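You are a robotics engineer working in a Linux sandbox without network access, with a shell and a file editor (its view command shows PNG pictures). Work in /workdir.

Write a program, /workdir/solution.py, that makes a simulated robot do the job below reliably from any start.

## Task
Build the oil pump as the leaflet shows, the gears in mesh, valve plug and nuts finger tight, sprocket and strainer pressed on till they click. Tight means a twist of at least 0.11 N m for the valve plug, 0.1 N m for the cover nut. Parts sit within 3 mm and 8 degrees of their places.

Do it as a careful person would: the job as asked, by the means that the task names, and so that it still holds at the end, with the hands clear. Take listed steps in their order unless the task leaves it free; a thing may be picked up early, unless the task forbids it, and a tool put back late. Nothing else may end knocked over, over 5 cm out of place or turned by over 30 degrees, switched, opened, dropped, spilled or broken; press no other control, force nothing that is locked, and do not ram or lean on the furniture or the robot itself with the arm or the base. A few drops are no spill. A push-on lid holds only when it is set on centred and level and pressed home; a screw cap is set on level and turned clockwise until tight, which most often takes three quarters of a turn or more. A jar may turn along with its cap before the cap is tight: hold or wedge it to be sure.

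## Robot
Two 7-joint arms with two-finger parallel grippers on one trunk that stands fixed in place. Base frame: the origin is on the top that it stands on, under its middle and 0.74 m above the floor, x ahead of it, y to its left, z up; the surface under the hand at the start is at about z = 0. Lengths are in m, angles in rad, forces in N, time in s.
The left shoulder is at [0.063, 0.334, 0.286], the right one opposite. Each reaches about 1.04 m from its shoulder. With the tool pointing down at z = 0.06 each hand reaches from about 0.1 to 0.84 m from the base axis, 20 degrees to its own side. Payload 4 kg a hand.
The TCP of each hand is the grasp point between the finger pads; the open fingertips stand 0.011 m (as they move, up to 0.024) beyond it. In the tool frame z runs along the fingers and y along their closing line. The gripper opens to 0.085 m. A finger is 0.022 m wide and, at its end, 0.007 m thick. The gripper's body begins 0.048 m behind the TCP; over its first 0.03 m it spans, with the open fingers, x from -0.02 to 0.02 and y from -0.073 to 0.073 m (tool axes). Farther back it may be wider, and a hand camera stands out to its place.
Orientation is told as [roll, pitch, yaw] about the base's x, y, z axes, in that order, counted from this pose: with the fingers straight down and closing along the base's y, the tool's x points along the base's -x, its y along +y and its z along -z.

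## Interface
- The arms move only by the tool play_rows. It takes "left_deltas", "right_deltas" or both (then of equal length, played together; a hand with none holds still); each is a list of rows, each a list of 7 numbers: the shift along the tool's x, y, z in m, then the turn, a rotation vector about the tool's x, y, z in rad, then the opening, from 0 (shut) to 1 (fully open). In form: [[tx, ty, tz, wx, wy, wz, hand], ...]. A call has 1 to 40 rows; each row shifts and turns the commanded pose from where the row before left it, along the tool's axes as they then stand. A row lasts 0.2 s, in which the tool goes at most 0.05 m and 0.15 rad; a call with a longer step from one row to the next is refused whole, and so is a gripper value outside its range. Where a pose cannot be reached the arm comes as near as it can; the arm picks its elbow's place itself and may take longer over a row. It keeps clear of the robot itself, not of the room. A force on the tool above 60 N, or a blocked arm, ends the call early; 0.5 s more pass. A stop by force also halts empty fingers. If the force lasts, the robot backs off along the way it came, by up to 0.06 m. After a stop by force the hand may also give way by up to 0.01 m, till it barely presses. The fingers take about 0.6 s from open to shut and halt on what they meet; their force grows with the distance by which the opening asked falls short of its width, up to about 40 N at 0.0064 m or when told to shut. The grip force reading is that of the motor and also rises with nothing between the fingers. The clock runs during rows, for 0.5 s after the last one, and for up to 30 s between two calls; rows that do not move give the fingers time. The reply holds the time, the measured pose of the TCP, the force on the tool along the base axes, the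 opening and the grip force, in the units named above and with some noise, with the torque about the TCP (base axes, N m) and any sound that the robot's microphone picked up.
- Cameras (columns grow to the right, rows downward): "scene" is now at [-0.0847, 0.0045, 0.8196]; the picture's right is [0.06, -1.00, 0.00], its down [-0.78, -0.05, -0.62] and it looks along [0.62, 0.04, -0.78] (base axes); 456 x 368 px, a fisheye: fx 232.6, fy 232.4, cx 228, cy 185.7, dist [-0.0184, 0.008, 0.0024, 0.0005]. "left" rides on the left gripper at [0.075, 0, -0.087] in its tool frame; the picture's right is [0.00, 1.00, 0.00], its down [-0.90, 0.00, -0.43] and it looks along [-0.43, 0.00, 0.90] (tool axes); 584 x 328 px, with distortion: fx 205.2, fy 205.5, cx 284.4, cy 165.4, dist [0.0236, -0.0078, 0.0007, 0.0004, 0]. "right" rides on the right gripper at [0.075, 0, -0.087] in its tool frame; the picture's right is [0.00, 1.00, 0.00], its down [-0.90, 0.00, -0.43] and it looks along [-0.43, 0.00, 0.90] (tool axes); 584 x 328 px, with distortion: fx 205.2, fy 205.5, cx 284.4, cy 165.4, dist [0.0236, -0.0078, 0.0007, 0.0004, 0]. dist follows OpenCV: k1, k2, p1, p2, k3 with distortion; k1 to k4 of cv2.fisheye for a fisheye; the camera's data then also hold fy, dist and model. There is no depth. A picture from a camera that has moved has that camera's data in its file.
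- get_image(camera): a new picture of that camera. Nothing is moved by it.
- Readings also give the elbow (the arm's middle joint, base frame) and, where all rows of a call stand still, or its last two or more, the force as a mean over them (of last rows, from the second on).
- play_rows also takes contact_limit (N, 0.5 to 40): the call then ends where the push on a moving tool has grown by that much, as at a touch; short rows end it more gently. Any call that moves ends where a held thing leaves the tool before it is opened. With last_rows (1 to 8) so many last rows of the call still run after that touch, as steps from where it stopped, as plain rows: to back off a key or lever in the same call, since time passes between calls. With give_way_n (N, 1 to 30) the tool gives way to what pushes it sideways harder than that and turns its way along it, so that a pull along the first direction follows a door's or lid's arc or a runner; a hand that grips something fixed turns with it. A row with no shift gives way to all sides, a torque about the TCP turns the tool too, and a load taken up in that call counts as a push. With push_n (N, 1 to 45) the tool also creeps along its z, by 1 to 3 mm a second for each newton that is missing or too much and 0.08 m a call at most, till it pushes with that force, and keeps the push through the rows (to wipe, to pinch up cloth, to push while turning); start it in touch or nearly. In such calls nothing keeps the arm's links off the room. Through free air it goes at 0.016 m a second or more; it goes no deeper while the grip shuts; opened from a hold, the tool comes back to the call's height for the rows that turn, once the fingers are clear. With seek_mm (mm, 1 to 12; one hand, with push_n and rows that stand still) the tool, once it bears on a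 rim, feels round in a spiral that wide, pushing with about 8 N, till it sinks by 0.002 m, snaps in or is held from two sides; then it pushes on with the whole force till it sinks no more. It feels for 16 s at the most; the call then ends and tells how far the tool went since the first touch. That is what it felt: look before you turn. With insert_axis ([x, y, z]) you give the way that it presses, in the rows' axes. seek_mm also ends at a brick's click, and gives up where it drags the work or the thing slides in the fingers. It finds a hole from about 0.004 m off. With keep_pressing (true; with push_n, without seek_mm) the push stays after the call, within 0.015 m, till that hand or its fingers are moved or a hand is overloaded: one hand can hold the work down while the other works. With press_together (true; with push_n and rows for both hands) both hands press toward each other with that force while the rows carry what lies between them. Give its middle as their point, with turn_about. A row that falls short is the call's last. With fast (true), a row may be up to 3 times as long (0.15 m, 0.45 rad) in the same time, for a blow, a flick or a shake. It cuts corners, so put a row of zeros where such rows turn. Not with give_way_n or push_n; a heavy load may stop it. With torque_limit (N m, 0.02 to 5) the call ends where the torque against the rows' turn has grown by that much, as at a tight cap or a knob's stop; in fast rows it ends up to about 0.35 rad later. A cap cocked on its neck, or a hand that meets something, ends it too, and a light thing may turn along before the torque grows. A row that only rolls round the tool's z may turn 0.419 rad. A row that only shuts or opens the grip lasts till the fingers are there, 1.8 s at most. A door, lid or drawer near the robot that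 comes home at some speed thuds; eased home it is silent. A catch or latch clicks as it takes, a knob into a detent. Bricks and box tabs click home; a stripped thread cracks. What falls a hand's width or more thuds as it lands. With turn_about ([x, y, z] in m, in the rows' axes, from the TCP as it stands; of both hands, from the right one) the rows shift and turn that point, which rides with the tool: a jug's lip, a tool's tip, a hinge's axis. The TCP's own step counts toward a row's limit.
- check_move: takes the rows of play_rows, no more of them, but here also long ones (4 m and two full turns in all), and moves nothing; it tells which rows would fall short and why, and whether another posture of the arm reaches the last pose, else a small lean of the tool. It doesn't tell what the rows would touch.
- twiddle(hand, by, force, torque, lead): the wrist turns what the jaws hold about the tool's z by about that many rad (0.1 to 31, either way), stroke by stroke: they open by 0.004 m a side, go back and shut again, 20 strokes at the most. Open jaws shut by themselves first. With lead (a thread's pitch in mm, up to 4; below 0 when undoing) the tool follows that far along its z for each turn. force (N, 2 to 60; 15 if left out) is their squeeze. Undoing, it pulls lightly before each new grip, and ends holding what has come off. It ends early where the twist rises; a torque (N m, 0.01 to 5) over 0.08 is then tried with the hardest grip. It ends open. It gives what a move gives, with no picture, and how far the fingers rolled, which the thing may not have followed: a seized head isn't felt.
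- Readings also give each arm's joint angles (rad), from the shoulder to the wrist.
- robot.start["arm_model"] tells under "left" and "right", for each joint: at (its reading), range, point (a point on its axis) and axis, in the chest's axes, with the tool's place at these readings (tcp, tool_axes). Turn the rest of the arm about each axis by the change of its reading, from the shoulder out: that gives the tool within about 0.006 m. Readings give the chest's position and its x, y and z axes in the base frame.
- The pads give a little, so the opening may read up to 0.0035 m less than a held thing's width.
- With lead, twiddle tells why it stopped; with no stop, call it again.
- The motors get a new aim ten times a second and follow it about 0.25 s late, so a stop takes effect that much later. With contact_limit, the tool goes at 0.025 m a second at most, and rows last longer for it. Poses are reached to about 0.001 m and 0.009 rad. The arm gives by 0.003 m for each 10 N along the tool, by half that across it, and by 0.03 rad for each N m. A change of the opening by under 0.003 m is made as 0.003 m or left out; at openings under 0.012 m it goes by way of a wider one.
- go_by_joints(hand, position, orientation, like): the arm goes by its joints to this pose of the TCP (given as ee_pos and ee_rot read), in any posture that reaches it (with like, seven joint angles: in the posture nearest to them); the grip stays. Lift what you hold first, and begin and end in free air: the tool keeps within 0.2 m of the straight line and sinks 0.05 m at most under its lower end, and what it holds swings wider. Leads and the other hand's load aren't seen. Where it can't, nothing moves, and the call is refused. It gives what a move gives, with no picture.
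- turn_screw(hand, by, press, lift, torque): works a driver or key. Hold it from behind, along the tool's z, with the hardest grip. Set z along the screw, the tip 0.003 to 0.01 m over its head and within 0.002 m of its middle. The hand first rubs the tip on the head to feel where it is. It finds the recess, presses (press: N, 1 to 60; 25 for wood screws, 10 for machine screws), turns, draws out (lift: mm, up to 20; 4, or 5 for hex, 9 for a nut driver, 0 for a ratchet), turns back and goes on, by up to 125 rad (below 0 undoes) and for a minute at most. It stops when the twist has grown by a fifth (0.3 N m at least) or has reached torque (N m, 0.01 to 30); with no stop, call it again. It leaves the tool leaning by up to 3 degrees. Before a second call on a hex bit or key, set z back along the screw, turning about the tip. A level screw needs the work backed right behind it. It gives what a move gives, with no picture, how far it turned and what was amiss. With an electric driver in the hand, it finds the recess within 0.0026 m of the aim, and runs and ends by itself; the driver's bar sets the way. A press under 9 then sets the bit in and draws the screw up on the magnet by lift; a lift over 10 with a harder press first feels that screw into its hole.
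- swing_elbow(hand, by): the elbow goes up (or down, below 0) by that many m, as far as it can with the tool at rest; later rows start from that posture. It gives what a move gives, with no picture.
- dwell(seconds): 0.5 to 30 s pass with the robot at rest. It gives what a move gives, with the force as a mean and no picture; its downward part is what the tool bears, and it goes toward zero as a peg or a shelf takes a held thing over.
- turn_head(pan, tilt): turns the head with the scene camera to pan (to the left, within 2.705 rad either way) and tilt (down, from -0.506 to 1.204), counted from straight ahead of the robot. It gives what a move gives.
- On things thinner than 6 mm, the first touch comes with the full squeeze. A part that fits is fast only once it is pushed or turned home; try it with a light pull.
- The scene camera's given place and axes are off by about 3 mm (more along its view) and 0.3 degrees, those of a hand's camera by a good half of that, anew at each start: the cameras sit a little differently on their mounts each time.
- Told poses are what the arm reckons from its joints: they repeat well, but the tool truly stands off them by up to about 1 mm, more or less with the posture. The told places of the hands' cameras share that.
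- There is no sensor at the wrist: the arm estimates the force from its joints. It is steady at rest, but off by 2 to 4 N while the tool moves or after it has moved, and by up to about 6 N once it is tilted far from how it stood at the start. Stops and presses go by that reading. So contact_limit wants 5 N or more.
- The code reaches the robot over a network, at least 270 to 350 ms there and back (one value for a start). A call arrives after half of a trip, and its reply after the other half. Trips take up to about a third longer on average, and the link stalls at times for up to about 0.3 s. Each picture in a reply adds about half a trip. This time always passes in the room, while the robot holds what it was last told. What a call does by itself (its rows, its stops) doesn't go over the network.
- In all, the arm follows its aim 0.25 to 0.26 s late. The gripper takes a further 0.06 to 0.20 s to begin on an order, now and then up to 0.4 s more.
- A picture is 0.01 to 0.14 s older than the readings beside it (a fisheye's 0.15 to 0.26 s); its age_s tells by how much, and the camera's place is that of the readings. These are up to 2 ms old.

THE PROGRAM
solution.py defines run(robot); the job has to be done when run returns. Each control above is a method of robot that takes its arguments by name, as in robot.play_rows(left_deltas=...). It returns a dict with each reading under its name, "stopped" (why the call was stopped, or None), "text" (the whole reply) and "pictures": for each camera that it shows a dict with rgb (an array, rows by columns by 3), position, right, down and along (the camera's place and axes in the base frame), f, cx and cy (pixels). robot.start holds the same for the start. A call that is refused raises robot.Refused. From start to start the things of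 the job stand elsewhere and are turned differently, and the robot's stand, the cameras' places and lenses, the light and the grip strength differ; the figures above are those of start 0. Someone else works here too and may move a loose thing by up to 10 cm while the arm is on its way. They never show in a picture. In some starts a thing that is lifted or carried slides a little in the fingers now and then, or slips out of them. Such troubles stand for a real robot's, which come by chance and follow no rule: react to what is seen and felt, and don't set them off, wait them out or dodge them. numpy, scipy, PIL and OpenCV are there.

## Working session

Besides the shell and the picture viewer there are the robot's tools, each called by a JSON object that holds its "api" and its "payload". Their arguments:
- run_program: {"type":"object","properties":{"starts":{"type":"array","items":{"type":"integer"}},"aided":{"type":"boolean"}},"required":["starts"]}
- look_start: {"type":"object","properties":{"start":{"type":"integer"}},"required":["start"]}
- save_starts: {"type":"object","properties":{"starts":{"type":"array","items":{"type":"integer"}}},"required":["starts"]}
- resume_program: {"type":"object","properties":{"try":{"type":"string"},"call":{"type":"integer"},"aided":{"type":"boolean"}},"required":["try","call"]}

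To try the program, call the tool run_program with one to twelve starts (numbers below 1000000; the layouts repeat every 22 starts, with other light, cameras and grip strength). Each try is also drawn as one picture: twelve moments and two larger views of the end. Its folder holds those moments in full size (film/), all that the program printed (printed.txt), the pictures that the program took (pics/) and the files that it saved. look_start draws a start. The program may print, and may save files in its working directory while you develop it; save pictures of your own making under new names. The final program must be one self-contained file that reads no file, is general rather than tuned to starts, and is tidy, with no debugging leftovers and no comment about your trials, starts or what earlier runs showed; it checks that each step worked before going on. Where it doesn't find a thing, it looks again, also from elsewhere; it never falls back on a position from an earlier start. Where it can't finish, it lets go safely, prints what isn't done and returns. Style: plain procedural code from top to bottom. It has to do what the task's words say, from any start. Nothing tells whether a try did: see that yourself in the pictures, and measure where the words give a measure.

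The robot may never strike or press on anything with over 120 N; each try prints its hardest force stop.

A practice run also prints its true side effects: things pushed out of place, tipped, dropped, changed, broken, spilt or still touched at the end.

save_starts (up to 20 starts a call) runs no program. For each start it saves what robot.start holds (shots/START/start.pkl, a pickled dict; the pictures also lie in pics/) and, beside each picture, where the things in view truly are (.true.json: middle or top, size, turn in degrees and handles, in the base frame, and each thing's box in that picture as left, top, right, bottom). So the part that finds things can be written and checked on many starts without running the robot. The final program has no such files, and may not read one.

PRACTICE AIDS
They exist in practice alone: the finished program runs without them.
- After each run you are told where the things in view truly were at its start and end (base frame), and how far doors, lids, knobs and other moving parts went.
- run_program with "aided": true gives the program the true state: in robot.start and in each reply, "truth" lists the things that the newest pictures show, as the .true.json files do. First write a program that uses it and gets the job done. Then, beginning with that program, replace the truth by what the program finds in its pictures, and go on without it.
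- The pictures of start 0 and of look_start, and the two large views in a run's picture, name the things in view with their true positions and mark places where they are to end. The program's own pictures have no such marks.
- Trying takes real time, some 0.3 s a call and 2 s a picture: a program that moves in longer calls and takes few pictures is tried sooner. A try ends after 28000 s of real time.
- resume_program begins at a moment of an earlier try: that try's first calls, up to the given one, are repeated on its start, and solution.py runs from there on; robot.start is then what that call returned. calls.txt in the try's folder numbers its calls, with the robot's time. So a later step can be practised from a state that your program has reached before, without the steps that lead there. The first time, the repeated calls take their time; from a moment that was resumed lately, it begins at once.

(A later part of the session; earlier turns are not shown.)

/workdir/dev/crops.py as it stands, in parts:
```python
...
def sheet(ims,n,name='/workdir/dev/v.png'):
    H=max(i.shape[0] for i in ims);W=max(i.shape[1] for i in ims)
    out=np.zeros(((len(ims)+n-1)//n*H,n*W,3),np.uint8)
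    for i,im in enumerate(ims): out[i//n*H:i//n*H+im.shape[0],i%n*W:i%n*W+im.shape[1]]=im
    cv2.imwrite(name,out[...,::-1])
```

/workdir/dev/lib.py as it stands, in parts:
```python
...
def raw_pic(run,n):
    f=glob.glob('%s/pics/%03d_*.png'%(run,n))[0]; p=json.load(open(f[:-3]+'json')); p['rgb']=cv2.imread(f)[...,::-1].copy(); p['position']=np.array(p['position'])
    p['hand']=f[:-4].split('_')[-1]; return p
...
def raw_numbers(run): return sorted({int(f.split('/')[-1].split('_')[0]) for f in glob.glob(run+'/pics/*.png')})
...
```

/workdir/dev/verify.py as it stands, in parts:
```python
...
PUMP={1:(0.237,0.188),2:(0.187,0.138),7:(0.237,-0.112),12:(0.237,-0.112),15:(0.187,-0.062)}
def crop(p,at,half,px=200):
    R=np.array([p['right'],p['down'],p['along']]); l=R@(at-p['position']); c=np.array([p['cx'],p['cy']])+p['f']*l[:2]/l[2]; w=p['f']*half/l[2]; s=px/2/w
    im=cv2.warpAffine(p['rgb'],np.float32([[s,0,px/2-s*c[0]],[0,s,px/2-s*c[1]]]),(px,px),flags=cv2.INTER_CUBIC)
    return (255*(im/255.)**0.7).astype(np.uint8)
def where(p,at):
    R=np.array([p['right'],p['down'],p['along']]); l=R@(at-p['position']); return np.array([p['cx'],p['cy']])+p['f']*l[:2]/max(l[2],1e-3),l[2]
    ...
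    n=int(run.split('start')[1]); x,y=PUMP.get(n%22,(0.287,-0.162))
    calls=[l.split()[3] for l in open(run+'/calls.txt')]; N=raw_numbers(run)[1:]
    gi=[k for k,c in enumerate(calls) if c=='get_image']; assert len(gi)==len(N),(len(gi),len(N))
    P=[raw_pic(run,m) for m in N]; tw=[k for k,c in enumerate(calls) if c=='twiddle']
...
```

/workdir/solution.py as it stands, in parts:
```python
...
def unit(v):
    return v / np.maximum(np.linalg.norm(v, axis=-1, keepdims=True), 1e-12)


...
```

```bash
cd /workdir && cat > dev/verify2.py <<'EOF'
# every hand picture before the first twiddle that looks steeply at the valve bore / gear pocket
exec(open('/workdir/dev/verify.py').read().split('ims=[]')[0])
ims=[]
for arg in sys.argv[1:]:
    run,what=arg.split(':')
    n=int(run.split('start')[1]); x,y=PUMP.get(n%22,(0.287,-0.162))
    calls=[l.split()[3] for l in open(run+'/calls.txt')]; N=raw_numbers(run)[1:]
    gi=[k for k,c in enumerate(calls) if c=='get_image']
    tw=[k for k,c in enumerate(calls) if c=='twiddle']; first=sum(k<tw[0] for k in gi)
    at=np.array([x,y-0.082,0.06]) if what=='valve' else np.array([x,y,0.055])
    row=[]
    for i in range(first+(0 if what=='valve' else 3)):
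        p=raw_pic(run,N[i])
        if p['hand']=='scene': continue
        uv,d=where(p,at)
        if 30<uv[0]<554 and 20<uv[1]<230 and unit(p['position']-at)[2]>(0.95 if what=='valve' else 0.8) and d<0.22:
            im=crop(p,at,0.018 if what=='valve' else 0.05); cv2.putText(im,'%d #%d'%(n,N[i]),(4,16),0,0.6,(255,255,0),2); row.append(im)
    row=row[-6:]; row+=[np.zeros((200,200,3),np.uint8)]*(6-len(row)); ims+=row
sheet(ims,6)
EOF
python3 dev/verify2.py runs/037_start213:valve runs/037_start214:valve runs/037_start216:gears; ls -la dev/v.png; sed -n 1925,2071p solution.py
```

```text
-rw-r--r-- 1 agent agent 952693 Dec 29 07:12 dev/v.png
            rise(hand, -0.0045 if bot['reply']['stopped'] else -0.001)
            clicked = heard_click()
    rise(hand, 0.05)
    return clicked


def shows_in_valve(thing, hand):
    """Whether the piston or the spring sits in the valve, looking straight down its bore. Brass is warmer in colour
    than the valve's rim; the spring hides the piston's shoulder and leaves its nub in sight."""
    valve = of_kind('pump')[0]['pose'] @ shift([VALVE / 1000, 0, 0])
    for view in look(spot(valve, 0.067 * UP), hand, 0.055, [CAMERA[:2, 3] * -1], [0]):
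        warmth = []
        for inner, outer, height in ((0, 2, 39), (4.7, 6, 50), (9.5, 12, 67)):
            ring = np.concatenate([np.c_[circle(2 * radius), np.full(48, height)] for radius in np.linspace(inner, outer, 3)])
            row, column, _ = pixel_of(view, project(view, carry(valve, ring / 1000))[0])
            warmth.append(np.log(view['rgb'][row, column] + 12.0) @ [1, 0, -1])
        nub, shoulder, rim = (values - np.median(warmth[2]) for values in warmth)
        shows = shoulder.mean() > 0.3 if thing['kind'] == 'piston' else shoulder.mean() < 0.2 and nub.mean() > -0.1
        return shows and (np.abs(rim) > 0.25).mean() < 0.12
    return False


def height_in_pump(thing, seat, hand):
    """Looks at a part that has been let go and tells how far over its seat it stands; None if it isn't seen there."""
    model = model_of(thing['kind'])
    thing['pose'] = seat
    if thing['kind'] in ('piston', 'spring'):
        return 0 if shows_in_valve(thing, hand) else None
    views = look(spot(seat, model['height'] * UP), hand, distance=0.075)
    hide_behind(views, others_than(thing))
    spins = np.arange(0, 2 * np.pi / model['fold'], 0.15) if 2 < model['fold'] < 48 else np.zeros(1)
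    lifts = shift(np.outer([0, 0.003, 0.006, 0.01, 0.015, 0.021, 0.028], UP))
    guesses = (lifts[:, None] @ seat @ about_z(spins)).reshape(-1, 4, 4)
    poses, scores = fit_poses(model, views, guesses, (2, 1.5, 1, 1), 300, np.eye(6)[[0, 1, 2, 5]])
    offsets = (poses - seat)[:, :3, 3]
    scores *= (np.linalg.norm(offsets[:, :2], axis=1) < 0.003) * (offsets[:, 2] > -0.004)
    thing.update(pose=poses[scores.argmax()], score=scores.max())
    seen = scores.max() * colour_support(thing['kind'], thing['pose'], views)[0] > 0.17
    return offsets[scores.argmax(), 2] if seen else None


def sits_on(thing, seat, reach):
    """Whether a part stands upright on a seat, or at most so far over it."""
    if thing['pose'] is None:
        return False
    offset = inverse(seat) @ thing['pose']
    return np.linalg.norm(offset[:2, 3]) < 0.003 and -0.004 < offset[2, 3] < reach and tilt_of(offset) < 0.15


def see_home(thing, seat, hand, reach):
    """Checks that a part which has been let go is home and fast, and presses or turns it further if it isn't."""
    kind = thing['kind']
    for tries_left in (3, 2, 1, 0):
        height = height_in_pump(thing, seat, hand)
        if height is None:
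            thing.update(pose=None, last=seat[:3, 3] * [1, 1, 0])
            inspect(seat[:3, 3])
            if not sits_on(thing, seat, reach):
                raise Setback(f"the {kind} didn't stay in its place")
            height = thing['pose'][2, 3] - seat[2, 3]
        if height < 0.0025 and (thing['fast'] or kind not in (*LEADS, *CLICKING)):
            thing['fixed'] = True
            return
        if kind in LEADS and thing['fast'] and tries_left < 2:
            screw_off(hold_by_flats(thing), thing)
        elif kind in LEADS and tries_left:
            thing['fast'] = screw_tight(hold_by_flats(thing), thing, seat)
        elif tries_left:
            thing['fast'] |= press_on(spot(thing['pose'], model_of(kind)['height'] * UP), 56 if kind in CLICKING else 8)
    raise Setback(f"the {kind} isn't home")


def fit_part(kind, place, entry, enough, stop):
    """One try at one of the leaflet's steps. A part that an earlier try has left on its seat is only brought home."""
    seats = seats_for(kind, place)
    goals = of_kind('pump')[0]['pose'] @ seats
    if not loose(kind):
        hunt(kind)
    for thing in loose(kind):
        seat = min(goals, key=lambda goal: np.abs(goal - thing['pose']).max())
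        if sits_on(thing, seat, enough):
            return see_home(thing, seat, None, enough)
    hand = fetch(kind, shift(stop * UP) @ goals)
    thing = bot['held'][hand]
    thing['fast'] = False
    seat = insert(hand, seats, entry, enough, stop)
    if kind in LEADS:
        stay(hand, 5, push_n=6)
        thing['fast'] = screw_tight(hand, thing, seat)
    elif kind in CLICKING:
        thing['fast'] = press_home(hand, thing)
    else:
        let_go(hand, thing)
    return see_home(thing, seat, hand, enough)


def free_hands():
    """After a setback: puts down what is held and lifts the hands off the bench."""
    for hand in HANDS:
        if bot['held'][hand]:
            set_down(hand)
        elif lowest(hand, tool_of(hand)) < 0.08:
            glide(hand, commanded(hand) @ shift(-0.03 * UP))


def keep_trying(step, tries, *arguments):
    """Does a step, beginning it anew with free hands after each setback."""
    for _ in range(tries):
        try:
            free_hands()
            return step(*arguments)
        except (Setback, bot['robot'].Refused) as setback:
            print(f'Trying again: {setback}.')
    raise Stuck('it went wrong too often')


def withdraw():
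    for hand in sorted(HANDS, key=bot['parked'].get):
        park(hand)


# ---------------------------------------------------------------- the job

def run(robot):
    """Surveys the bench, fits the parts in the leaflet's order and puts the arms away."""
    bot.update(robot=robot, reply=robot.start, mat=np.float32([85, 112, 84]), mount={hand: np.zeros(6) for hand in HANDS},
               held=dict.fromkeys(HANDS), asked=dict.fromkeys(HANDS), parked=dict.fromkeys(HANDS, False), doubted=[],
               failures={hand: [] for hand in HANDS}, bias={hand: [] for hand in HANDS},
               opening={hand: min(1.0, robot.start[f'{hand}_finger_gap'] / FULL_GAP) for hand in HANDS})
    bot['arrived'] = {hand: tool_of(hand) for hand in HANDS}
    things[:] = [dict(kind='column', pose=shift(foot), fixed=True) for foot in ([0, 0, 0], [0.06, 0.332, 0], [0.06, -0.332, 0])]
    for kind in ['pump', 'leaflet', 'gear block', 'valve block', 'rest', 'rest'] + [step[0] for step in STEPS]:
        things.append(dict(kind=kind, pose=None, fixed=kind in ('pump', 'leaflet'), fast=False, doubts=0, visits=0))
    done = 0
    try:
        find_bench(robot.start['pictures']['scene'])
        keep_trying(survey, 2)
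        for kind, place, *heights in STEPS:
            keep_trying(fit_part, 20, kind, place, *np.array(heights) / 1000)
            print(f'The {kind} is in place.')
            done += 1
    except Stuck as reason:
        print(f"Stopped: {reason}. Not done: {', '.join(step[0] for step in STEPS[done:])}.")
    try:
        keep_trying(withdraw, 3)
    except Stuck as reason:
        print(f"The arms couldn't be put away: {reason}.")
```

View /workdir/dev/v.png

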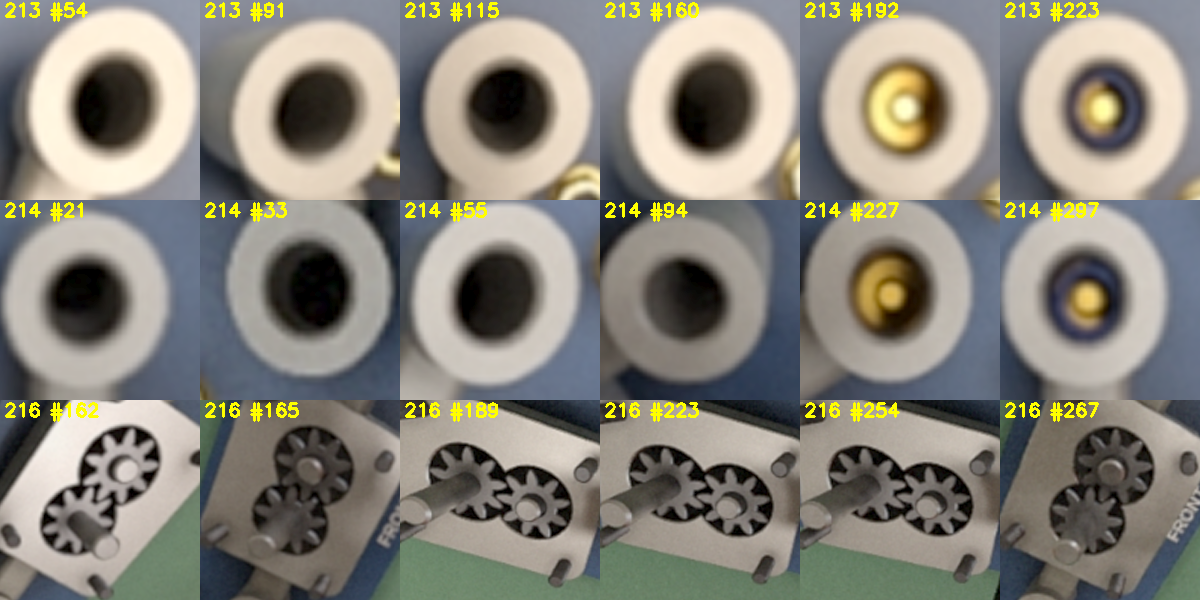

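{"api": "run_program", "payload": {"starts": [222,223,224,225,226,227,228,229,230,231,232], "aided": false}}

```text
start 222: the program ran to its end; ended at 2063 s after 653 calls; force stops 0; side effects: none; picture: runs/038_start222/film.png
truly, at the start (base frame, m): idler spindle middle [0.352, 0.145, 0.023], turned -55.0 degrees; idler gear middle [0.299, 0.29, 0.018], turned 138.0 degrees; drive gear middle [0.276, 0.578, 0.037], turned 117.0 degrees; red gasket middle [0.303, 0.331, 0.025], turned -89.0 degrees; pump cover middle [0.321, -0.179, 0.02], turned -45.0 degrees; drive sprocket middle [0.25, -0.058, 0.016], turned 84.0 degrees; pickup strainer middle [0.006, 0.428, 0.016], turned -126.0 degrees; leaflet middle [0.492, 0.13, 0.133], turned -93.0 degrees; gasket rest middle [0.3, 0.348, 0.008], turned -86.0 degrees; cover rest middle [0.292, -0.09, 0.008], turned -122.0 degrees; valve block middle [0.162, -0.127, 0.012], turned -90.0 degrees; gear block middle [0.157, 0.403, 0.008], turned -90.0 degrees
truly, at the end (base frame, m): red gasket middle [0.187, 0.138, 0.053], turned -90.0 degrees; pump cover middle [0.187, 0.138, 0.064], turned -90.0 degrees; valve plug middle [0.187, 0.056, 0.069], turned 165.0 degrees; cover nut middle [0.216, 0.1, 0.068], turned -127.0 degrees; cover nut middle [0.158, 0.176, 0.068], turned -54.0 degrees; cover nut middle [0.158, 0.1, 0.068], turned -8.0 degrees; cover nut middle [0.216, 0.176, 0.068], turned -130.0 degrees; drive sprocket middle [0.187, 0.153, 0.084], turned -31.0 degrees; pickup strainer middle [0.187, 0.23, 0.057], turned -170.0 degrees
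The spindle is in place.
The idler gear is in place.
The drive gear is in place.
The piston is in place.
The spring is in place.
The plug is in place.
The gasket is in place.
The cover is in place.
The nut is in place.
The nut is in place.
The nut is in place.
The nut is in place.
The sprocket is in place.
The strainer is in place.

start 223: the program ran to its end; ended at 1865 s after 599 calls; force stops 0; side effects: none; picture: runs/038_start223/film.png
truly, at the start (base frame, m): idler gear middle [0.15, 0.107, 0.012], turned 107.0 degrees; drive gear middle [0.181, 0.016, 0.037], turned 117.0 degrees; red gasket middle [0.394, 0.078, 0.017], turned -83.0 degrees; pump cover middle [0.401, -0.214, 0.011], turned -4.0 degrees; valve plug middle [0.414, -0.061, 0.011], turned 50.0 degrees; cover nut middle [0.353, -0.377, 0.01], turned -140.0 degrees; cover nut middle [0.422, -0.567, 0.005], turned 150.0 degrees; cover nut middle [0.409, -0.299, 0.005], turned 163.0 degrees; cover nut middle [0.373, -0.287, 0.005], turned 173.0 degrees; drive sprocket middle [0.383, -0.498, 0.01], turned 162.0 degrees; pickup strainer middle [0.475, 0.208, 0.016], turned -96.0 degrees; leaflet middle [0.61, -0.081, 0.133], turned -86.0 degrees; cover rest middle [0.374, -0.389, 0.008], turned -99.0 degrees; gasket rest middle [0.394, 0.078, 0.008], turned -83.0 degrees; valve block middle [0.262, -0.427, 0.012], turned -90.0 degrees; gear block middle [0.257, 0.103, 0.008], turned -90.0 degrees
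truly, at the end (base frame, m): drive gear middle [0.287, -0.146, 0.054], turned 136.0 degrees; red gasket middle [0.287, -0.163, 0.053], turned -90.0 degrees; pump cover middle [0.287, -0.162, 0.064], turned -90.0 degrees; valve plug middle [0.287, -0.244, 0.069], turned 15.0 degrees; cover nut middle [0.258, -0.2, 0.068], turned 52.0 degrees; cover nut middle [0.316, -0.2, 0.068], turned 20.0 degrees; cover nut middle [0.316, -0.124, 0.068], turned 24.0 degrees; cover nut middle [0.258, -0.124, 0.068], turned 68.0 degrees; drive sprocket middle [0.287, -0.146, 0.084], turned -97.0 degrees; pickup strainer middle [0.287, -0.07, 0.057], turned -28.0 degrees
The spindle is in place.
The idler gear is in place.
The drive gear is in place.
The piston is in place.
The spring is in place.
The plug is in place.
The gasket is in place.
The cover is in place.
The nut is in place.
The nut is in place.
The nut is in place.
The nut is in place.
The sprocket is in place.
The strainer is in place.

start 224: the program ran to its end; ended at 1837 s after 576 calls; force stops 0; side effects: none; picture: runs/038_start224/film.png
truly, at the start (base frame, m): idler gear middle [0.435, 0.133, 0.012], turned -106.0 degrees; drive gear middle [0.346, 0.253, 0.037], turned 64.0 degrees; relief piston middle [0.393, -0.2, 0.012], turned -30.0 degrees; red gasket middle [0.366, 0.034, 0.017], turned -95.0 degrees; pump cover middle [0.376, -0.39, 0.027], turned -85.0 degrees; cover nut middle [0.344, -0.472, 0.005], turned 30.0 degrees; cover nut middle [0.493, -0.362, 0.005], turned 147.0 degrees; cover nut middle [0.435, -0.262, 0.005], turned -61.0 degrees; drive sprocket middle [0.26, -0.469, 0.022], turned -113.0 degrees; pickup strainer middle [0.453, -0.167, 0.016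], turned 151.0 degrees; leaflet middle [0.63, -0.141, 0.133], turned -90.0 degrees; cover rest middle [0.376, -0.39, 0.008], turned -85.0 degrees; valve block middle [0.252, -0.459, 0.012], turned -91.0 degrees; gasket rest middle [0.366, 0.034, 0.008], turned -95.0 degrees; gear block middle [0.257, 0.103, 0.008], turned -90.0 degrees
truly, at the end (base frame, m): red gasket middle [0.287, -0.163, 0.053], turned -89.0 degrees; pump cover middle [0.287, -0.163, 0.064], turned -90.0 degrees; cover nut middle [0.316, -0.124, 0.068], turned 140.0 degrees; cover nut middle [0.258, -0.124, 0.068], turned 141.0 degrees; drive sprocket middle [0.287, -0.147, 0.084], turned -82.0 degrees; pickup strainer middle [0.287, -0.07, 0.057], turned -165.0 degrees
The spindle is in place.
The idler gear is in place.
The drive gear is in place.
The piston is in place.
Trying again: the spring is no longer where it was seen.
Trying again: the spring isn't where it was.
The spring is in place.
The plug is in place.
The gasket is in place.
The cover is in place.
The nut is in place.
The nut is in place.
Trying again: the nut slipped out of the fingers.
The nut is in place.
The nut is in place.
The sprocket is in place.
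The strainer is in place.

start 225: the program ran to its end; ended at 2168 s after 753 calls; force stops 0; side effects: none; picture: runs/038_start225/film.png
truly, at the start (base frame, m): idler gear middle [0.338, 0.186, 0.012], turned -84.0 degrees; drive gear middle [0.414, -0.119, 0.037], turned 151.0 degrees; relief piston middle [0.484, -0.401, 0.012], turned 55.0 degrees; red gasket middle [0.428, 0.073, 0.017], turned -120.0 degrees; pump cover middle [0.444, -0.267, 0.011], turned 112.0 degrees; cover nut middle [0.285, -0.322, 0.005], turned 84.0 degrees; cover nut middle [0.533, -0.343, 0.005], turned 131.0 degrees; cover nut middle [0.277, -0.396, 0.017], turned -49.0 degrees; cover nut middle [0.362, -0.277, 0.005], turned -173.0 degrees; drive sprocket middle [0.317, -0.531, 0.013], turned -59.0 degrees; pickup strainer middle [0.136, -0.076, 0.016], turned 83.0 degrees; leaflet middle [0.63, -0.081, 0.133], turned -90.0 degrees; cover rest middle [0.379, -0.377, 0.008], turned -90.0 degrees; valve block middle [0.263, -0.464, 0.012], turned -94.0 degrees; gasket rest middle [0.428, 0.073, 0.008], turned -120.0 degrees; gear block middle [0.257, 0.103, 0.008], turned -90.0 degrees
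truly, at the end (base frame, m): pump cover middle [0.287, -0.162, 0.064], turned -90.0 degrees; cover nut middle [0.258, -0.124, 0.068], turned 53.0 degrees; cover nut middle [0.258, -0.2, 0.068], turned 112.0 degrees; cover nut middle [0.316, -0.124, 0.068], turned -70.0 degrees; drive sprocket middle [0.287, -0.146, 0.084], turned -15.0 degrees; pickup strainer middle [0.287, -0.07, 0.057], turned -3.0 degrees
The spindle is in place.
The idler gear is in place.
The drive gear is in place.
The piston is in place.
The spring is in place.
Trying again: the plug slipped out of the fingers.
Trying again: the plug slipped out of the fingers.
Trying again: the plug slipped out of the fingers.
The plug is in place.
The gasket is in place.
The cover is in place.
The nut is in place.
The nut is in place.
The nut is in place.
The nut is in place.
The sprocket is in place.
The strainer is in place.

start 226: the program ran to its end; ended at 2139 s after 720 calls; force stops 0; side effects: none; picture: runs/038_start226/film.png
truly, at the start (base frame, m): idler gear middle [0.364, -0.034, 0.017], turned -13.0 degrees; drive gear middle [0.247, -0.018, 0.037], turned -125.0 degrees; relief piston middle [0.274, -0.603, 0.012], turned -70.0 degrees; relief spring middle [0.397, -0.263, 0.012], turned 68.0 degrees; red gasket middle [0.37, 0.076, 0.017], turned -94.0 degrees; pump cover middle [0.412, -0.492, 0.011], turned -63.0 degrees; valve plug middle [0.185, -0.249, 0.011], turned -102.0 degrees; cover nut middle [0.337, -0.123, 0.015], turned 82.0 degrees; cover nut middle [0.455, -0.362, 0.005], turned -19.0 degrees; cover nut middle [0.184, -0.524, 0.005], turned -27.0 degrees; cover nut middle [0.319, -0.439, 0.008], turned 88.0 degrees; drive sprocket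 middle [0.177, -0.458, 0.01], turned 55.0 degrees; pickup strainer middle [0.176, 0.217, 0.016], turned 168.0 degrees; cover rest middle [0.379, -0.377, 0.008], turned -90.0 degrees; valve block middle [0.272, -0.437, 0.012], turned -91.0 degrees; leaflet middle [0.606, -0.141, 0.133], turned -93.0 degrees
truly, at the end (base frame, m): red gasket middle [0.287, -0.162, 0.053], turned -90.0 degrees; pump cover middle [0.287, -0.163, 0.064], turned -90.0 degrees; cover nut middle [0.258, -0.124, 0.068], turned -157.0 degrees; cover nut middle [0.316, -0.124, 0.068], turned -68.0 degrees; drive sprocket middle [0.287, -0.147, 0.084], turned 27.0 degrees; pickup strainer middle [0.287, -0.07, 0.057], turned -116.0 degrees
The spindle is in place.
The idler gear is in place.
The drive gear is in place.
The piston is in place.
The spring is in place.
The plug is in place.
The gasket is in place.
The cover is in place.
The nut is in place.
The nut is in place.
The nut is in place.
The nut is in place.
Trying again: the sprocket is no longer where it was seen.
Trying again: the sprocket isn't where it was.
The sprocket is in place.
Trying again: the strainer didn't stay in its place.
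The strainer is in place.

start 227: the program ran to its end; ended at 1896 s after 578 calls; force stops 0; side effects: none; picture: runs/038_start227/film.png
truly, at the start (base frame, m): idler gear middle [0.253, 0.312, 0.012], turned -152.0 degrees; drive gear middle [0.099, 0.134, 0.037], turned -133.0 degrees; relief piston middle [0.354, -0.4, 0.012], turned 50.0 degrees; red gasket middle [0.34, 0.122, 0.017], turned -105.0 degrees; pump cover middle [0.32, -0.202, 0.02], turned -103.0 degrees; valve plug middle [0.439, -0.412, 0.011], turned 149.0 degrees; cover nut middle [0.309, -0.489, 0.005], turned -162.0 degrees; cover nut middle [0.421, -0.176, 0.005], turned -67.0 degrees; drive sprocket middle [0.214, -0.413, 0.022], turned -2.0 degrees; pickup strainer middle [0.377, -0.026, 0.016], turned 49.0 degrees; leaflet middle [0.557, -0.05, 0.133], turned -93.0 degrees; cover rest middle [0.329, -0.327, 0.008], turned -90.0 degrees; valve block middle [0.181, -0.421, 0.012], turned -103.0 degrees; gasket rest middle [0.34, 0.122, 0.008], turned -105.0 degrees
truly, at the end (base frame, m): red gasket middle [0.238, -0.112, 0.053], turned -90.0 degrees; pump cover middle [0.237, -0.112, 0.064], turned -90.0 degrees; valve plug middle [0.237, -0.194, 0.069], turned 150.0 degrees; cover nut middle [0.266, -0.074, 0.068], turned 143.0 degrees; cover nut middle [0.208, -0.074, 0.068], turned 170.0 degrees; cover nut middle [0.208, -0.15, 0.068], turned -129.0 degrees; cover nut middle [0.266, -0.15, 0.068], turned -142.0 degrees; drive sprocket middle [0.237, -0.097, 0.084], turned 15.0 degrees; pickup strainer middle [0.237, -0.02, 0.057], turned -12.0 degrees
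The spindle is in place.
The idler gear is in place.
The drive gear is in place.
The piston is in place.
The spring is in place.
The plug is in place.
The gasket is in place.
Trying again: the cover isn't where it was.
The cover is in place.
The nut is in place.
The nut is in place.
The nut is in place.
The nut is in place.
The sprocket is in place.
The strainer is in place.

start 228: the program ran to its end; ended at 2128 s after 715 calls; force stops 0; side effects: none; picture: runs/038_start228/film.png
truly, at the start (base frame, m): idler spindle middle [0.392, -0.188, 0.023], turned 55.0 degrees; idler gear middle [0.196, -0.184, 0.012], turned -149.0 degrees; drive gear middle [0.281, -0.028, 0.03], turned 138.0 degrees; relief piston middle [0.478, -0.372, 0.012], turned -179.0 degrees; red gasket middle [0.396, 0.081, 0.017], turned -82.0 degrees; pump cover middle [0.394, -0.073, 0.011], turned -95.0 degrees; valve plug middle [0.397, -0.462, 0.011], turned 52.0 degrees; cover nut middle [0.297, -0.28, 0.015], turned 69.0 degrees; cover nut middle [0.425, -0.54, 0.005], turned 142.0 degrees; drive sprocket middle [0.377, -0.331, 0.01], turned -44.0 degrees; pickup strainer middle [0.181, 0.191, 0.016], turned -88.0 degrees; cover rest middle [0.394, -0.394, 0.008], turned -85.0 degrees; leaflet middle [0.61, -0.138, 0.133], turned -91.0 degrees; valve block middle [0.262, -0.427, 0.012], turned -90.0 degrees; gasket rest middle [0.396, 0.081, 0.008], turned -82.0 degrees; gear block middle [0.257, 0.106, 0.008], turned -90.0 degrees
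truly, at the end (base frame, m): pump cover middle [0.287, -0.162, 0.064], turned -91.0 degrees; cover nut middle [0.258, -0.2, 0.068], turned -130.0 degrees; cover nut middle [0.316, -0.124, 0.068], turned -8.0 degrees; cover nut middle [0.258, -0.124, 0.068], turned 21.0 degrees; drive sprocket middle [0.287, -0.146, 0.084], turned -31.0 degrees; pickup strainer middle [0.287, -0.07, 0.057], turned 56.0 degrees
The spindle is in place.
The idler gear is in place.
The drive gear is in place.
The piston is in place.
The spring is in place.
Trying again: the plug has slid in the fingers.
The plug is in place.
The gasket is in place.
The cover is in place.
The nut is in place.
The nut is in place.
The nut is in place.
Trying again: the nut slipped out of the fingers.
Trying again: the nut is no longer where it was seen.
Trying again: the nut isn't where it was.
The nut is in place.
The sprocket is in place.
The strainer is in place.

start 229: the program ran to its end; ended at 1775 s after 550 calls; force stops 0; side effects: none; picture: runs/038_start229/film.png
truly, at the start (base frame, m): idler spindle middle [0.321, -0.298, 0.023], turned 141.0 degrees; idler gear middle [0.2, -0.067, 0.012], turned -94.0 degrees; drive gear middle [0.076, 0.067, 0.037], turned -122.0 degrees; relief piston middle [0.469, -0.469, 0.012], turned -101.0 degrees; relief spring middle [0.463, -0.203, 0.012], turned -130.0 degrees; red gasket middle [0.386, 0.053, 0.017], turned -93.0 degrees; pump cover middle [0.365, -0.072, 0.02], turned -177.0 degrees; cover nut middle [0.423, -0.151, 0.005], turned -136.0 degrees; cover nut middle [0.365, -0.447, 0.005], turned 165.0 degrees; cover nut middle [0.45, -0.29, 0.005], turned 160.0 degrees; cover nut middle [0.393, -0.25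, 0.005], turned 71.0 degrees; drive sprocket middle [0.306, -0.494, 0.02], turned 17.0 degrees; pickup strainer middle [0.416, 0.218, 0.016], turned -177.0 degrees; leaflet middle [0.611, -0.13, 0.133], turned -88.0 degrees; gasket rest middle [0.386, 0.053, 0.008], turned -93.0 degrees; cover rest middle [0.379, -0.377, 0.008], turned -90.0 degrees
truly, at the end (base frame, m): pump cover middle [0.287, -0.162, 0.064], turned -90.0 degrees; drive sprocket middle [0.287, -0.146, 0.084], turned 67.0 degrees; pickup strainer middle [0.287, -0.07, 0.057], turned -21.0 degrees
The spindle is in place.
The idler gear is in place.
The drive gear is in place.
The piston is in place.
The spring is in place.
The plug is in place.
The gasket is in place.
The cover is in place.
The nut is in place.
The nut is in place.
The nut is in place.
The nut is in place.
The sprocket is in place.
The strainer is in place.

start 230: the program ran to its end; ended at 1903 s after 603 calls; force stops 0; side effects: none; picture: runs/038_start230/film.png
truly, at the start (base frame, m): idler gear middle [0.175, 0.103, 0.012], turned 155.0 degrees; drive gear middle [0.399, -0.078, 0.037], turned -15.0 degrees; relief piston middle [0.389, -0.289, 0.012], turned -48.0 degrees; relief spring middle [0.467, -0.281, 0.012], turned -178.0 degrees; red gasket middle [0.43, 0.058, 0.017], turned -75.0 degrees; pump cover middle [0.44, -0.423, 0.022], turned 121.0 degrees; valve plug middle [0.342, -0.297, 0.011], turned 76.0 degrees; cover nut middle [0.397, -0.138, 0.005], turned 81.0 degrees; cover nut middle [0.494, -0.24, 0.005], turned 90.0 degrees; drive sprocket middle [0.17, -0.301, 0.01], turned -59.0 degrees; pickup strainer middle [0.159, -0.049, 0.016], turned -19.0 degrees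; leaflet middle [0.631, -0.162, 0.133], turned -90.0 degrees; cover rest middle [0.381, -0.385, 0.008], turned -106.0 degrees; valve block middle [0.262, -0.427, 0.012], turned -90.0 degrees; gasket rest middle [0.43, 0.058, 0.008], turned -75.0 degrees
truly, at the end (base frame, m): pump cover middle [0.287, -0.162, 0.064], turned -90.0 degrees; cover nut middle [0.258, -0.2, 0.068], turned 23.0 degrees; cover nut middle [0.258, -0.124, 0.068], turned -100.0 degrees; cover nut middle [0.316, -0.124, 0.068], turned 174.0 degrees; drive sprocket middle [0.287, -0.146, 0.084], turned -67.0 degrees; pickup strainer middle [0.287, -0.07, 0.057], turned 5.0 degrees
The spindle is in place.
The idler gear is in place.
The drive gear is in place.
The piston is in place.
The spring is in place.
The plug is in place.
The gasket is in place.
The cover is in place.
The nut is in place.
Trying again: the nut is no longer where it was seen.
Trying again: the nut isn't where it was.
The nut is in place.
The nut is in place.
The nut is in place.
The sprocket is in place.
The strainer is in place.

start 231: the program ran to its end; ended at 2118 s after 731 calls; force stops 0; side effects: none; picture: runs/038_start231/film.png
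truly, at the start (base frame, m): idler gear middle [0.406, -0.042, 0.012], turned -80.0 degrees; drive gear middle [0.441, -0.106, 0.037], turned 23.0 degrees; relief piston middle [0.319, -0.519, 0.012], turned -78.0 degrees; relief spring middle [0.248, -0.3, 0.006], turned -165.0 degrees; red gasket middle [0.395, 0.032, 0.017], turned -98.0 degrees; pump cover middle [0.396, -0.226, 0.016], turned -141.0 degrees; cover nut middle [0.368, -0.318, 0.005], turned 137.0 degrees; cover nut middle [0.338, -0.12, 0.015], turned 3.0 degrees; cover nut middle [0.276, -0.358, 0.017], turned -166.0 degrees; drive sprocket middle [0.383, -0.478, 0.01], turned -41.0 degrees; pickup strainer middle [0.145, 0.117, 0.016], turned -153.0 degrees; cover rest middle [0.379, -0.377, 0.008], turned -90.0 degrees; leaflet middle [0.596, -0.235, 0.133], turned -95.0 degrees; valve block middle [0.247, -0.422, 0.012], turned -82.0 degrees; gasket rest middle [0.395, 0.032, 0.008], turned -98.0 degrees; gear block middle [0.257, 0.103, 0.008], turned -90.0 degrees
truly, at the end (base frame, m): red gasket middle [0.287, -0.163, 0.053], turned -90.0 degrees; pump cover middle [0.287, -0.163, 0.064], turned -90.0 degrees; valve plug middle [0.287, -0.244, 0.069], turned 45.0 degrees; cover nut middle [0.316, -0.2, 0.068], turned -64.0 degrees; cover nut middle [0.258, -0.124, 0.068], turned -5.0 degrees; cover nut middle [0.258, -0.2, 0.068], turned 58.0 degrees; drive sprocket middle [0.287, -0.147, 0.084], turned 29.0 degrees; pickup strainer middle [0.287, -0.07, 0.057], turned -38.0 degrees
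The spindle is in place.
The idler gear is in place.
Trying again: the drive gear slipped out of the fingers.
The drive gear is in place.
The piston is in place.
Trying again: the spring slipped out of the fingers.
The spring is in place.
The plug is in place.
The gasket is in place.
The cover is in place.
The nut is in place.
The nut is in place.
The nut is in place.
The nut is in place.
The sprocket is in place.
The strainer is in place.

start 232: the program ran to its end; ended at 1885 s after 584 calls; force stops 0; side effects: none; picture: runs/038_start232/film.png
truly, at the start (base frame, m): idler gear middle [0.273, 0.261, 0.012], turned -178.0 degrees; drive gear middle [0.093, -0.013, 0.037], turned -90.0 degrees; relief spring middle [0.344, -0.026, 0.012], turned 85.0 degrees; red gasket middle [0.35, 0.082, 0.017], turned -91.0 degrees; pump cover middle [0.376, -0.311, 0.026], turned 15.0 degrees; cover nut middle [0.279, -0.294, 0.005], turned -104.0 degrees; cover nut middle [0.311, -0.035, 0.005], turned 131.0 degrees; cover nut middle [0.35, -0.468, 0.005], turned 137.0 degrees; cover nut middle [0.307, -0.422, 0.005], turned -48.0 degrees; drive sprocket middle [0.389, -0.209, 0.01], turned -91.0 degrees; pickup strainer middle [0.365, -0.13, 0.016], turned 145.0 degrees; leaflet middle [0.559, -0.083, 0.133], turned -91.0 degrees; cover rest middle [0.362, -0.339, 0.008], turned -77.0 degrees; gasket rest middle [0.35, 0.082, 0.008], turned -91.0 degrees; valve block middle [0.212, -0.377, 0.012], turned -90.0 degrees
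truly, at the end (base frame, m): red gasket middle [0.237, -0.112, 0.053], turned -90.0 degrees; pump cover middle [0.237, -0.113, 0.064], turned -90.0 degrees; cover nut middle [0.208, -0.074, 0.068], turned 20.0 degrees; cover nut middle [0.266, -0.074, 0.068], turned -128.0 degrees; drive sprocket middle [0.237, -0.096, 0.084], turned -122.0 degrees; pickup strainer middle [0.237, -0.02, 0.057], turned -157.0 degrees
The spindle is in place.
The idler gear is in place.
The drive gear is in place.
The piston is in place.
The spring is in place.
The plug is in place.
The gasket is in place.
The cover is in place.
The nut is in place.
The nut is in place.
The nut is in place.
The nut is in place.
The sprocket is in place.
The strainer is in place.
```

```bash
cd /workdir && cat > dev/verify3.py <<'EOF'
# per run: last two steep looks into the valve before the plug, gears, plug, nuts, finished pump
exec(open('/workdir/dev/verify.py').read().split('ims=[]')[0])
ims=[]
for run in sys.argv[1:]:
    n=int(run.split('start')[1]); x,y=PUMP.get(n%22,(0.287,-0.162))
    calls=[l.split()[3] for l in open(run+'/calls.txt')]; N=raw_numbers(run)[1:]
    gi=[k for k,c in enumerate(calls) if c=='get_image']; assert len(gi)==len(N)
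    P=[raw_pic(run,m) for m in N]; tw=[k for k,c in enumerate(calls) if c=='twiddle']
    first=sum(k<tw[0] for k in gi)
    valve=np.array([x,y-0.082,0.06]); mid=np.array([x,y,0.055])
    def inview(i,at):
        uv,d=where(P[i],at); return P[i]['hand']!='scene' and 60<uv[0]<524 and 30<uv[1]<200
    down=[i for i in range(first) if inview(i,valve) and unit(P[i]['position']-valve)[2]>0.97 and P[i]['position'][2]<0.25]
    def best(rng,at):
        return max(rng,key=lambda i: inview(i,at)*(unit(P[i]['position']-at)[2]+0.05/where(P[i],at)[1]))
    row=[crop(P[i],valve,0.018) for i in (down[max(-2,-len(down))],down[-1])]
    row.append(crop(P[best(range(down[-1],first+3),mid)],mid,0.05))
    row.append(crop(P[best(range(first,first+3),valve)],valve,0.03))
    lt=sum(k<tw[-1] for k in gi)
    row.append(crop(P[best(range(lt,lt+3),mid)],mid,0.07))
    row.append(crop(P[best(range(len(P)-3,len(P)),mid)],mid+[0,0.01,0],0.125))
    cv2.putText(row[0],'%d'%n,(4,16),0,0.6,(255,255,0),2); ims+=row
sheet(ims,6)
EOF
python3 dev/verify3.py runs/038_start22[2-7] && cp dev/v.png dev/v3.png; python3 dev/verify3.py runs/038_start22[89] runs/038_start23[0-2] && cp dev/v.png dev/v4.png; ls -la dev/v3.png dev/v4.png; tail -62 runs/038_start226/calls.txt | cut -c1-200
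```

```text
-rw-r--r-- 1 agent agent 1890690 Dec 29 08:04 dev/v3.png
-rw-r--r-- 1 agent agent 1586555 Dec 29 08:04 dev/v4.png
653 2020.0 s play_rows
654 2021.9 s play_rows
655 2024.4 s play_rows
656 2026.8 s play_rows
657 2029.8 s play_rows
658 2032.4 s play_rows
659 2033.5 s play_rows
660 2034.9 s play_rows
661 2036.2 s play_rows
662 2037.7 s play_rows
663 2040.7 s go_by_joints
664 2042.4 s play_rows
665 2042.7 s get_image
666 2044.8 s play_rows
667 2045.2 s get_image
668 2047.7 s play_rows
669 2048.0 s get_image
670 2050.4 s play_rows
671 2050.8 s get_image
672 2052.9 s play_rows
673 2053.2 s get_image
674 2055.8 s play_rows
675 2056.1 s get_image
676 2061.7 s go_by_joints
677 2066.8 s go_by_joints
678 2067.8 s play_rows
679 2069.5 s play_rows
680 2069.8 s get_image
681 2071.9 s play_rows
682 2072.3 s get_image
683 2074.8 s play_rows
684 2075.2 s get_image
685 2078.3 s play_rows
686 2079.4 s play_rows
687 2086.0 s go_by_joints
688 2088.9 s play_rows
689 2089.3 s get_image
690 2090.8 s play_rows
691 2092.8 s play_rows
692 2094.5 s play_rows
693 2094.8 s get_image
694 2096.8 s play_rows
695 2098.3 s play_rows
696 2106.5 s go_by_joints
697 2109.3 s play_rows
698 2109.7 s get_image
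699 2111.1 s play_rows
700 2112.7 s play_rows
701 2115.2 s play_rows
702 2117.7 s play_rows
703 2118.7 s play_rows
704 2120.6 s play_rows
705 2121.8 s play_rows
706 2123.0 s play_rows
707 2126.4 s go_by_joints
708 2128.1 s play_rows
709 2128.4 s get_image
710 2130.5 s play_rows
711 2130.9 s get_image
712 2133.4 s play_rows
713 2133.7 s get_image
714 2139.1 s go_by_joints
```

View /workdir/dev/v3.png

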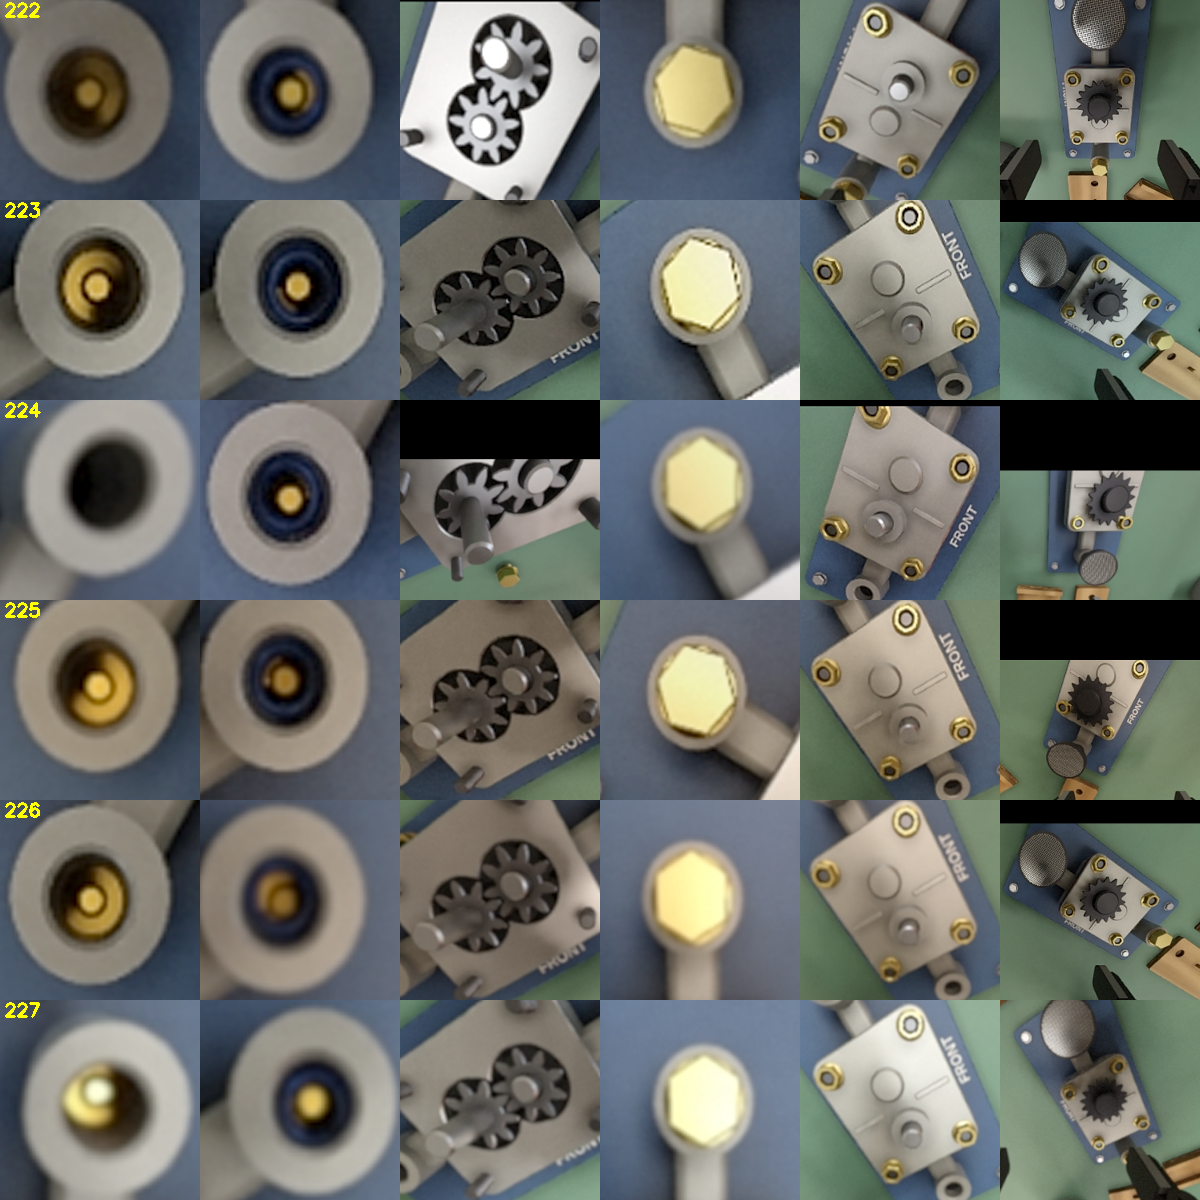

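View /workdir/dev/v4.png

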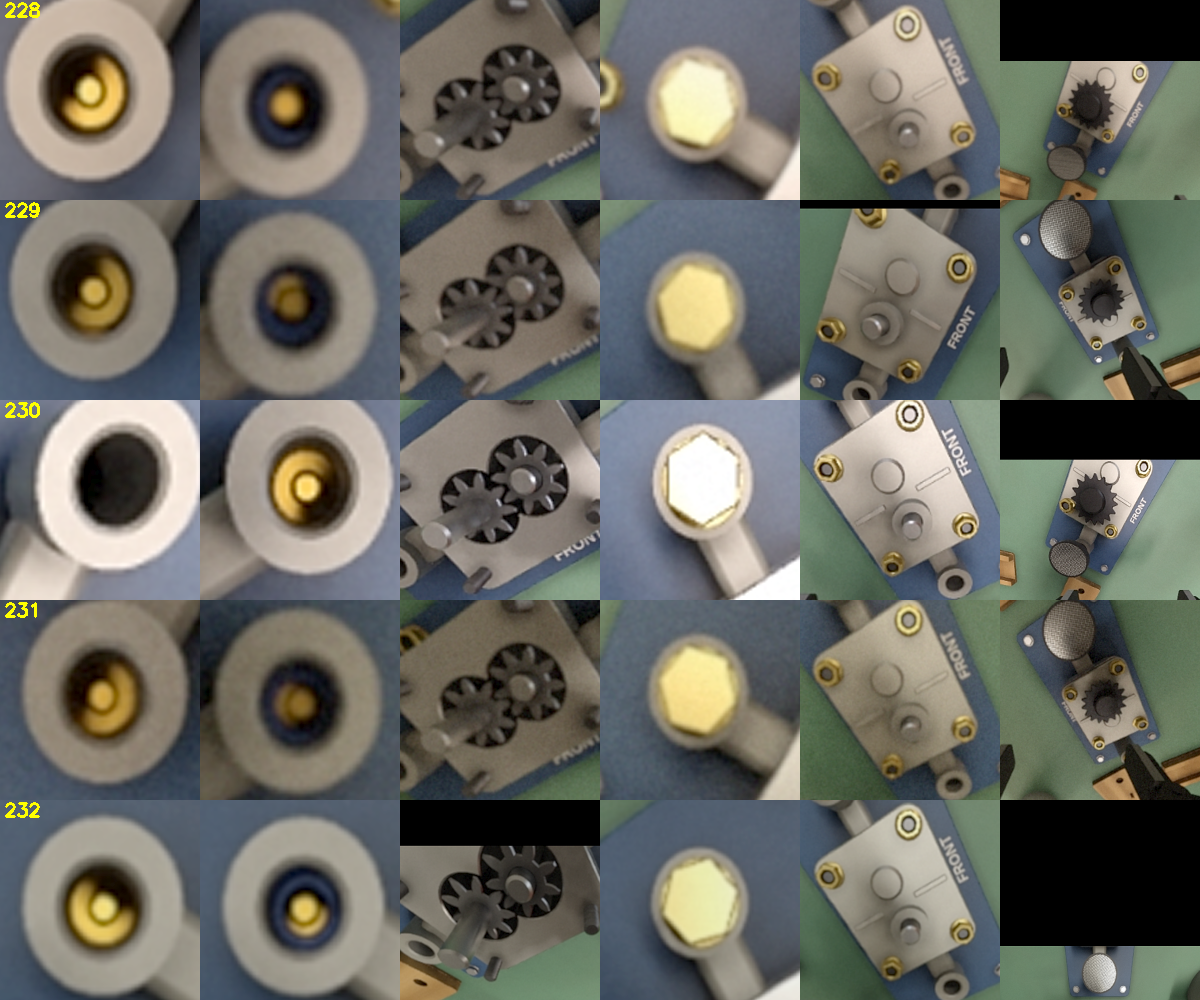

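```bash
cd /workdir && cat > dev/verify4.py <<'EOF'
exec(open('/workdir/dev/verify.py').read().split('ims=[]')[0])
ims=[]
run='runs/038_start230'; x,y=0.287,-0.162
calls=[l.split()[3] for l in open(run+'/calls.txt')]; N=raw_numbers(run)[1:]
gi=[k for k,c in enumerate(calls) if c=='get_image']; tw=[k for k,c in enumerate(calls) if c=='twiddle']; first=sum(k<tw[0] for k in gi)
at=np.array([x,y-0.082,0.06]); row=[]
for i in range(first):
    p=raw_pic(run,N[i])
    if p['hand']=='scene': continue
    uv,d=where(p,at)
    if 0<uv[0]<584 and 0<uv[1]<328 and unit(p['position']-at)[2]>0.93 and d<0.25:
        im=crop(p,at,0.018); cv2.putText(im,'230 #%d'%N[i],(4,16),0,0.6,(255,255,0),2); row.append(im)
row=row[-6:]; row+=[np.zeros((200,200,3),np.uint8)]*(6-len(row)); ims+=row
run='runs/038_start226'; N=raw_numbers(run)[1:]
for m in N[-24:]:
    p=raw_pic(run,m); im=cv2.resize(p['rgb'][:,128:456],(200,200)); im=(255*(im/255.)**0.7).astype(np.uint8); cv2.putText(im,'226 #%d'%m,(4,16),0,0.6,(255,255,0),2); ims.append(im)
sheet(ims,6)
EOF
python3 dev/verify4.py; sed -n 1850,1930p solution.py
```

```text
def screw_tight(hand, thing, seat):
    """Turns a nut or the plug down until two twists in a row end at the torque; tells whether they did."""
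    lead, height, stops = LEADS[thing['kind']], height_over(hand, thing, seat), 0
    bot['held'][hand] = None
    for _ in range(7):
        bot['asked'][hand] = None
        reply = ask('twiddle', hand=hand, by=3 if stops else 31, force=15, torque=0.2, lead=lead)
        bot['opening'][hand] = min(float(reading(hand, 'finger_gap')) / FULL_GAP, 1)
        stops = stops + 1 if 'torque asked' in (reply['stopped'] or '') else 0
        if stops == 2 or reading(hand, 'finger_gap') < thing['width']:
            break
        height = max(height - lead / 1000 * reply['fingers rolled'] / (2 * np.pi), 0)
        if abs(height_over(hand, thing, seat) - height) > 0.0015:
            rise(hand, height - height_over(hand, thing, seat), contact_limit=6)
    let_go(hand, thing)
    return stops == 2


def hold_by_flats(thing):
    """Sets a hand's open fingers around a nut or the plug that sits on its thread; gives the hand."""
    style = grip_styles(thing['kind'], (0,))[0]
    tools = thing['pose'] @ style['grips']
    room = release_room(tools, style['width'], points_of(others_than(thing), middle_of(thing), 0.2, 0.025)).clip(0.0006)
    hand = min(HANDS, key=lambda name: price(name, tools, room).min() + 0.5 * bot['parked'][name])
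    k = price(hand, tools, room).argmin()
    set_gap(hand, style['width'] + 0.01)
    travel(hand, shift(0.015 * UP) @ tools[k])
    glide(hand, tools[k], contact_limit=6)
    thing.update(in_hand=inverse(style['grips'][k]), shown=inverse(style['grips'][k]), width=style['width'])
    return hand


def screw_off(hand, thing):
    """Undoes a nut or the plug that has jammed on its way down, and keeps it in the fingers if it comes off."""
    bot['asked'][hand], thing['fast'] = None, False
    for _ in range(5):
        ask('twiddle', hand=hand, by=-31, force=40, lead=-LEADS[thing['kind']])
        if reading(hand, 'finger_gap') < thing['width'] + 0.003:
            bot['opening'][hand], bot['held'][hand] = 0.0, thing
            rise(hand, 0.015, contact_limit=10)
            raise Setback(f"the {thing['kind']} had jammed on its thread")
    bot['opening'][hand] = float(reading(hand, 'finger_gap')) / FULL_GAP
    let_go(hand, thing)


def heard_click():
    return any(sound in bot['reply']['text'].partition('heard')[2] for sound in ('snap', 'click'))


def press_home(hand, thing):
    """Pushes the held part down, harder and harder, until it clicks."""
    clicked = heard_click()
    for force in (15, 30, 45, 45):
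        if not clicked:
            stay(hand, 8, **pushing(hand, force))
            clicked = heard_click()
    rise(hand, max(float(reading(hand, 'wrist_force')[2]), 0) * 0.00025)
    let_go(hand, thing)
    return clicked


def press_on(point, force):
    """Presses down on a point with the shut fingertips; tells whether something clicked."""
    tools = shift(point + fingertip(0) * UP) @ about_z(every(30)) @ DOWNWARD
    room = room_at(shift(0.004 * UP) @ tools, 0, 0, points_of(others_than(), point, 0.2, point[2] + 0.002)).clip(0.0006)
    hand = min(HANDS, key=lambda name: price(name, tools, room).min() + 0.5 * bot['parked'][name])
    set_gap(hand, 0)
    travel(hand, shift(0.015 * UP) @ tools[price(hand, tools, room).argmin()])
    rise(hand, -0.03, contact_limit=6)
    stay(hand, 8, push_n=min(force, 45))
    clicked = heard_click()
    for _ in range(5):
        if not clicked and reading(hand, 'wrist_force')[2] < force - 4:
            rise(hand, -0.0045 if bot['reply']['stopped'] else -0.001)
            clicked = heard_click()
    rise(hand, 0.05)
    return clicked
```

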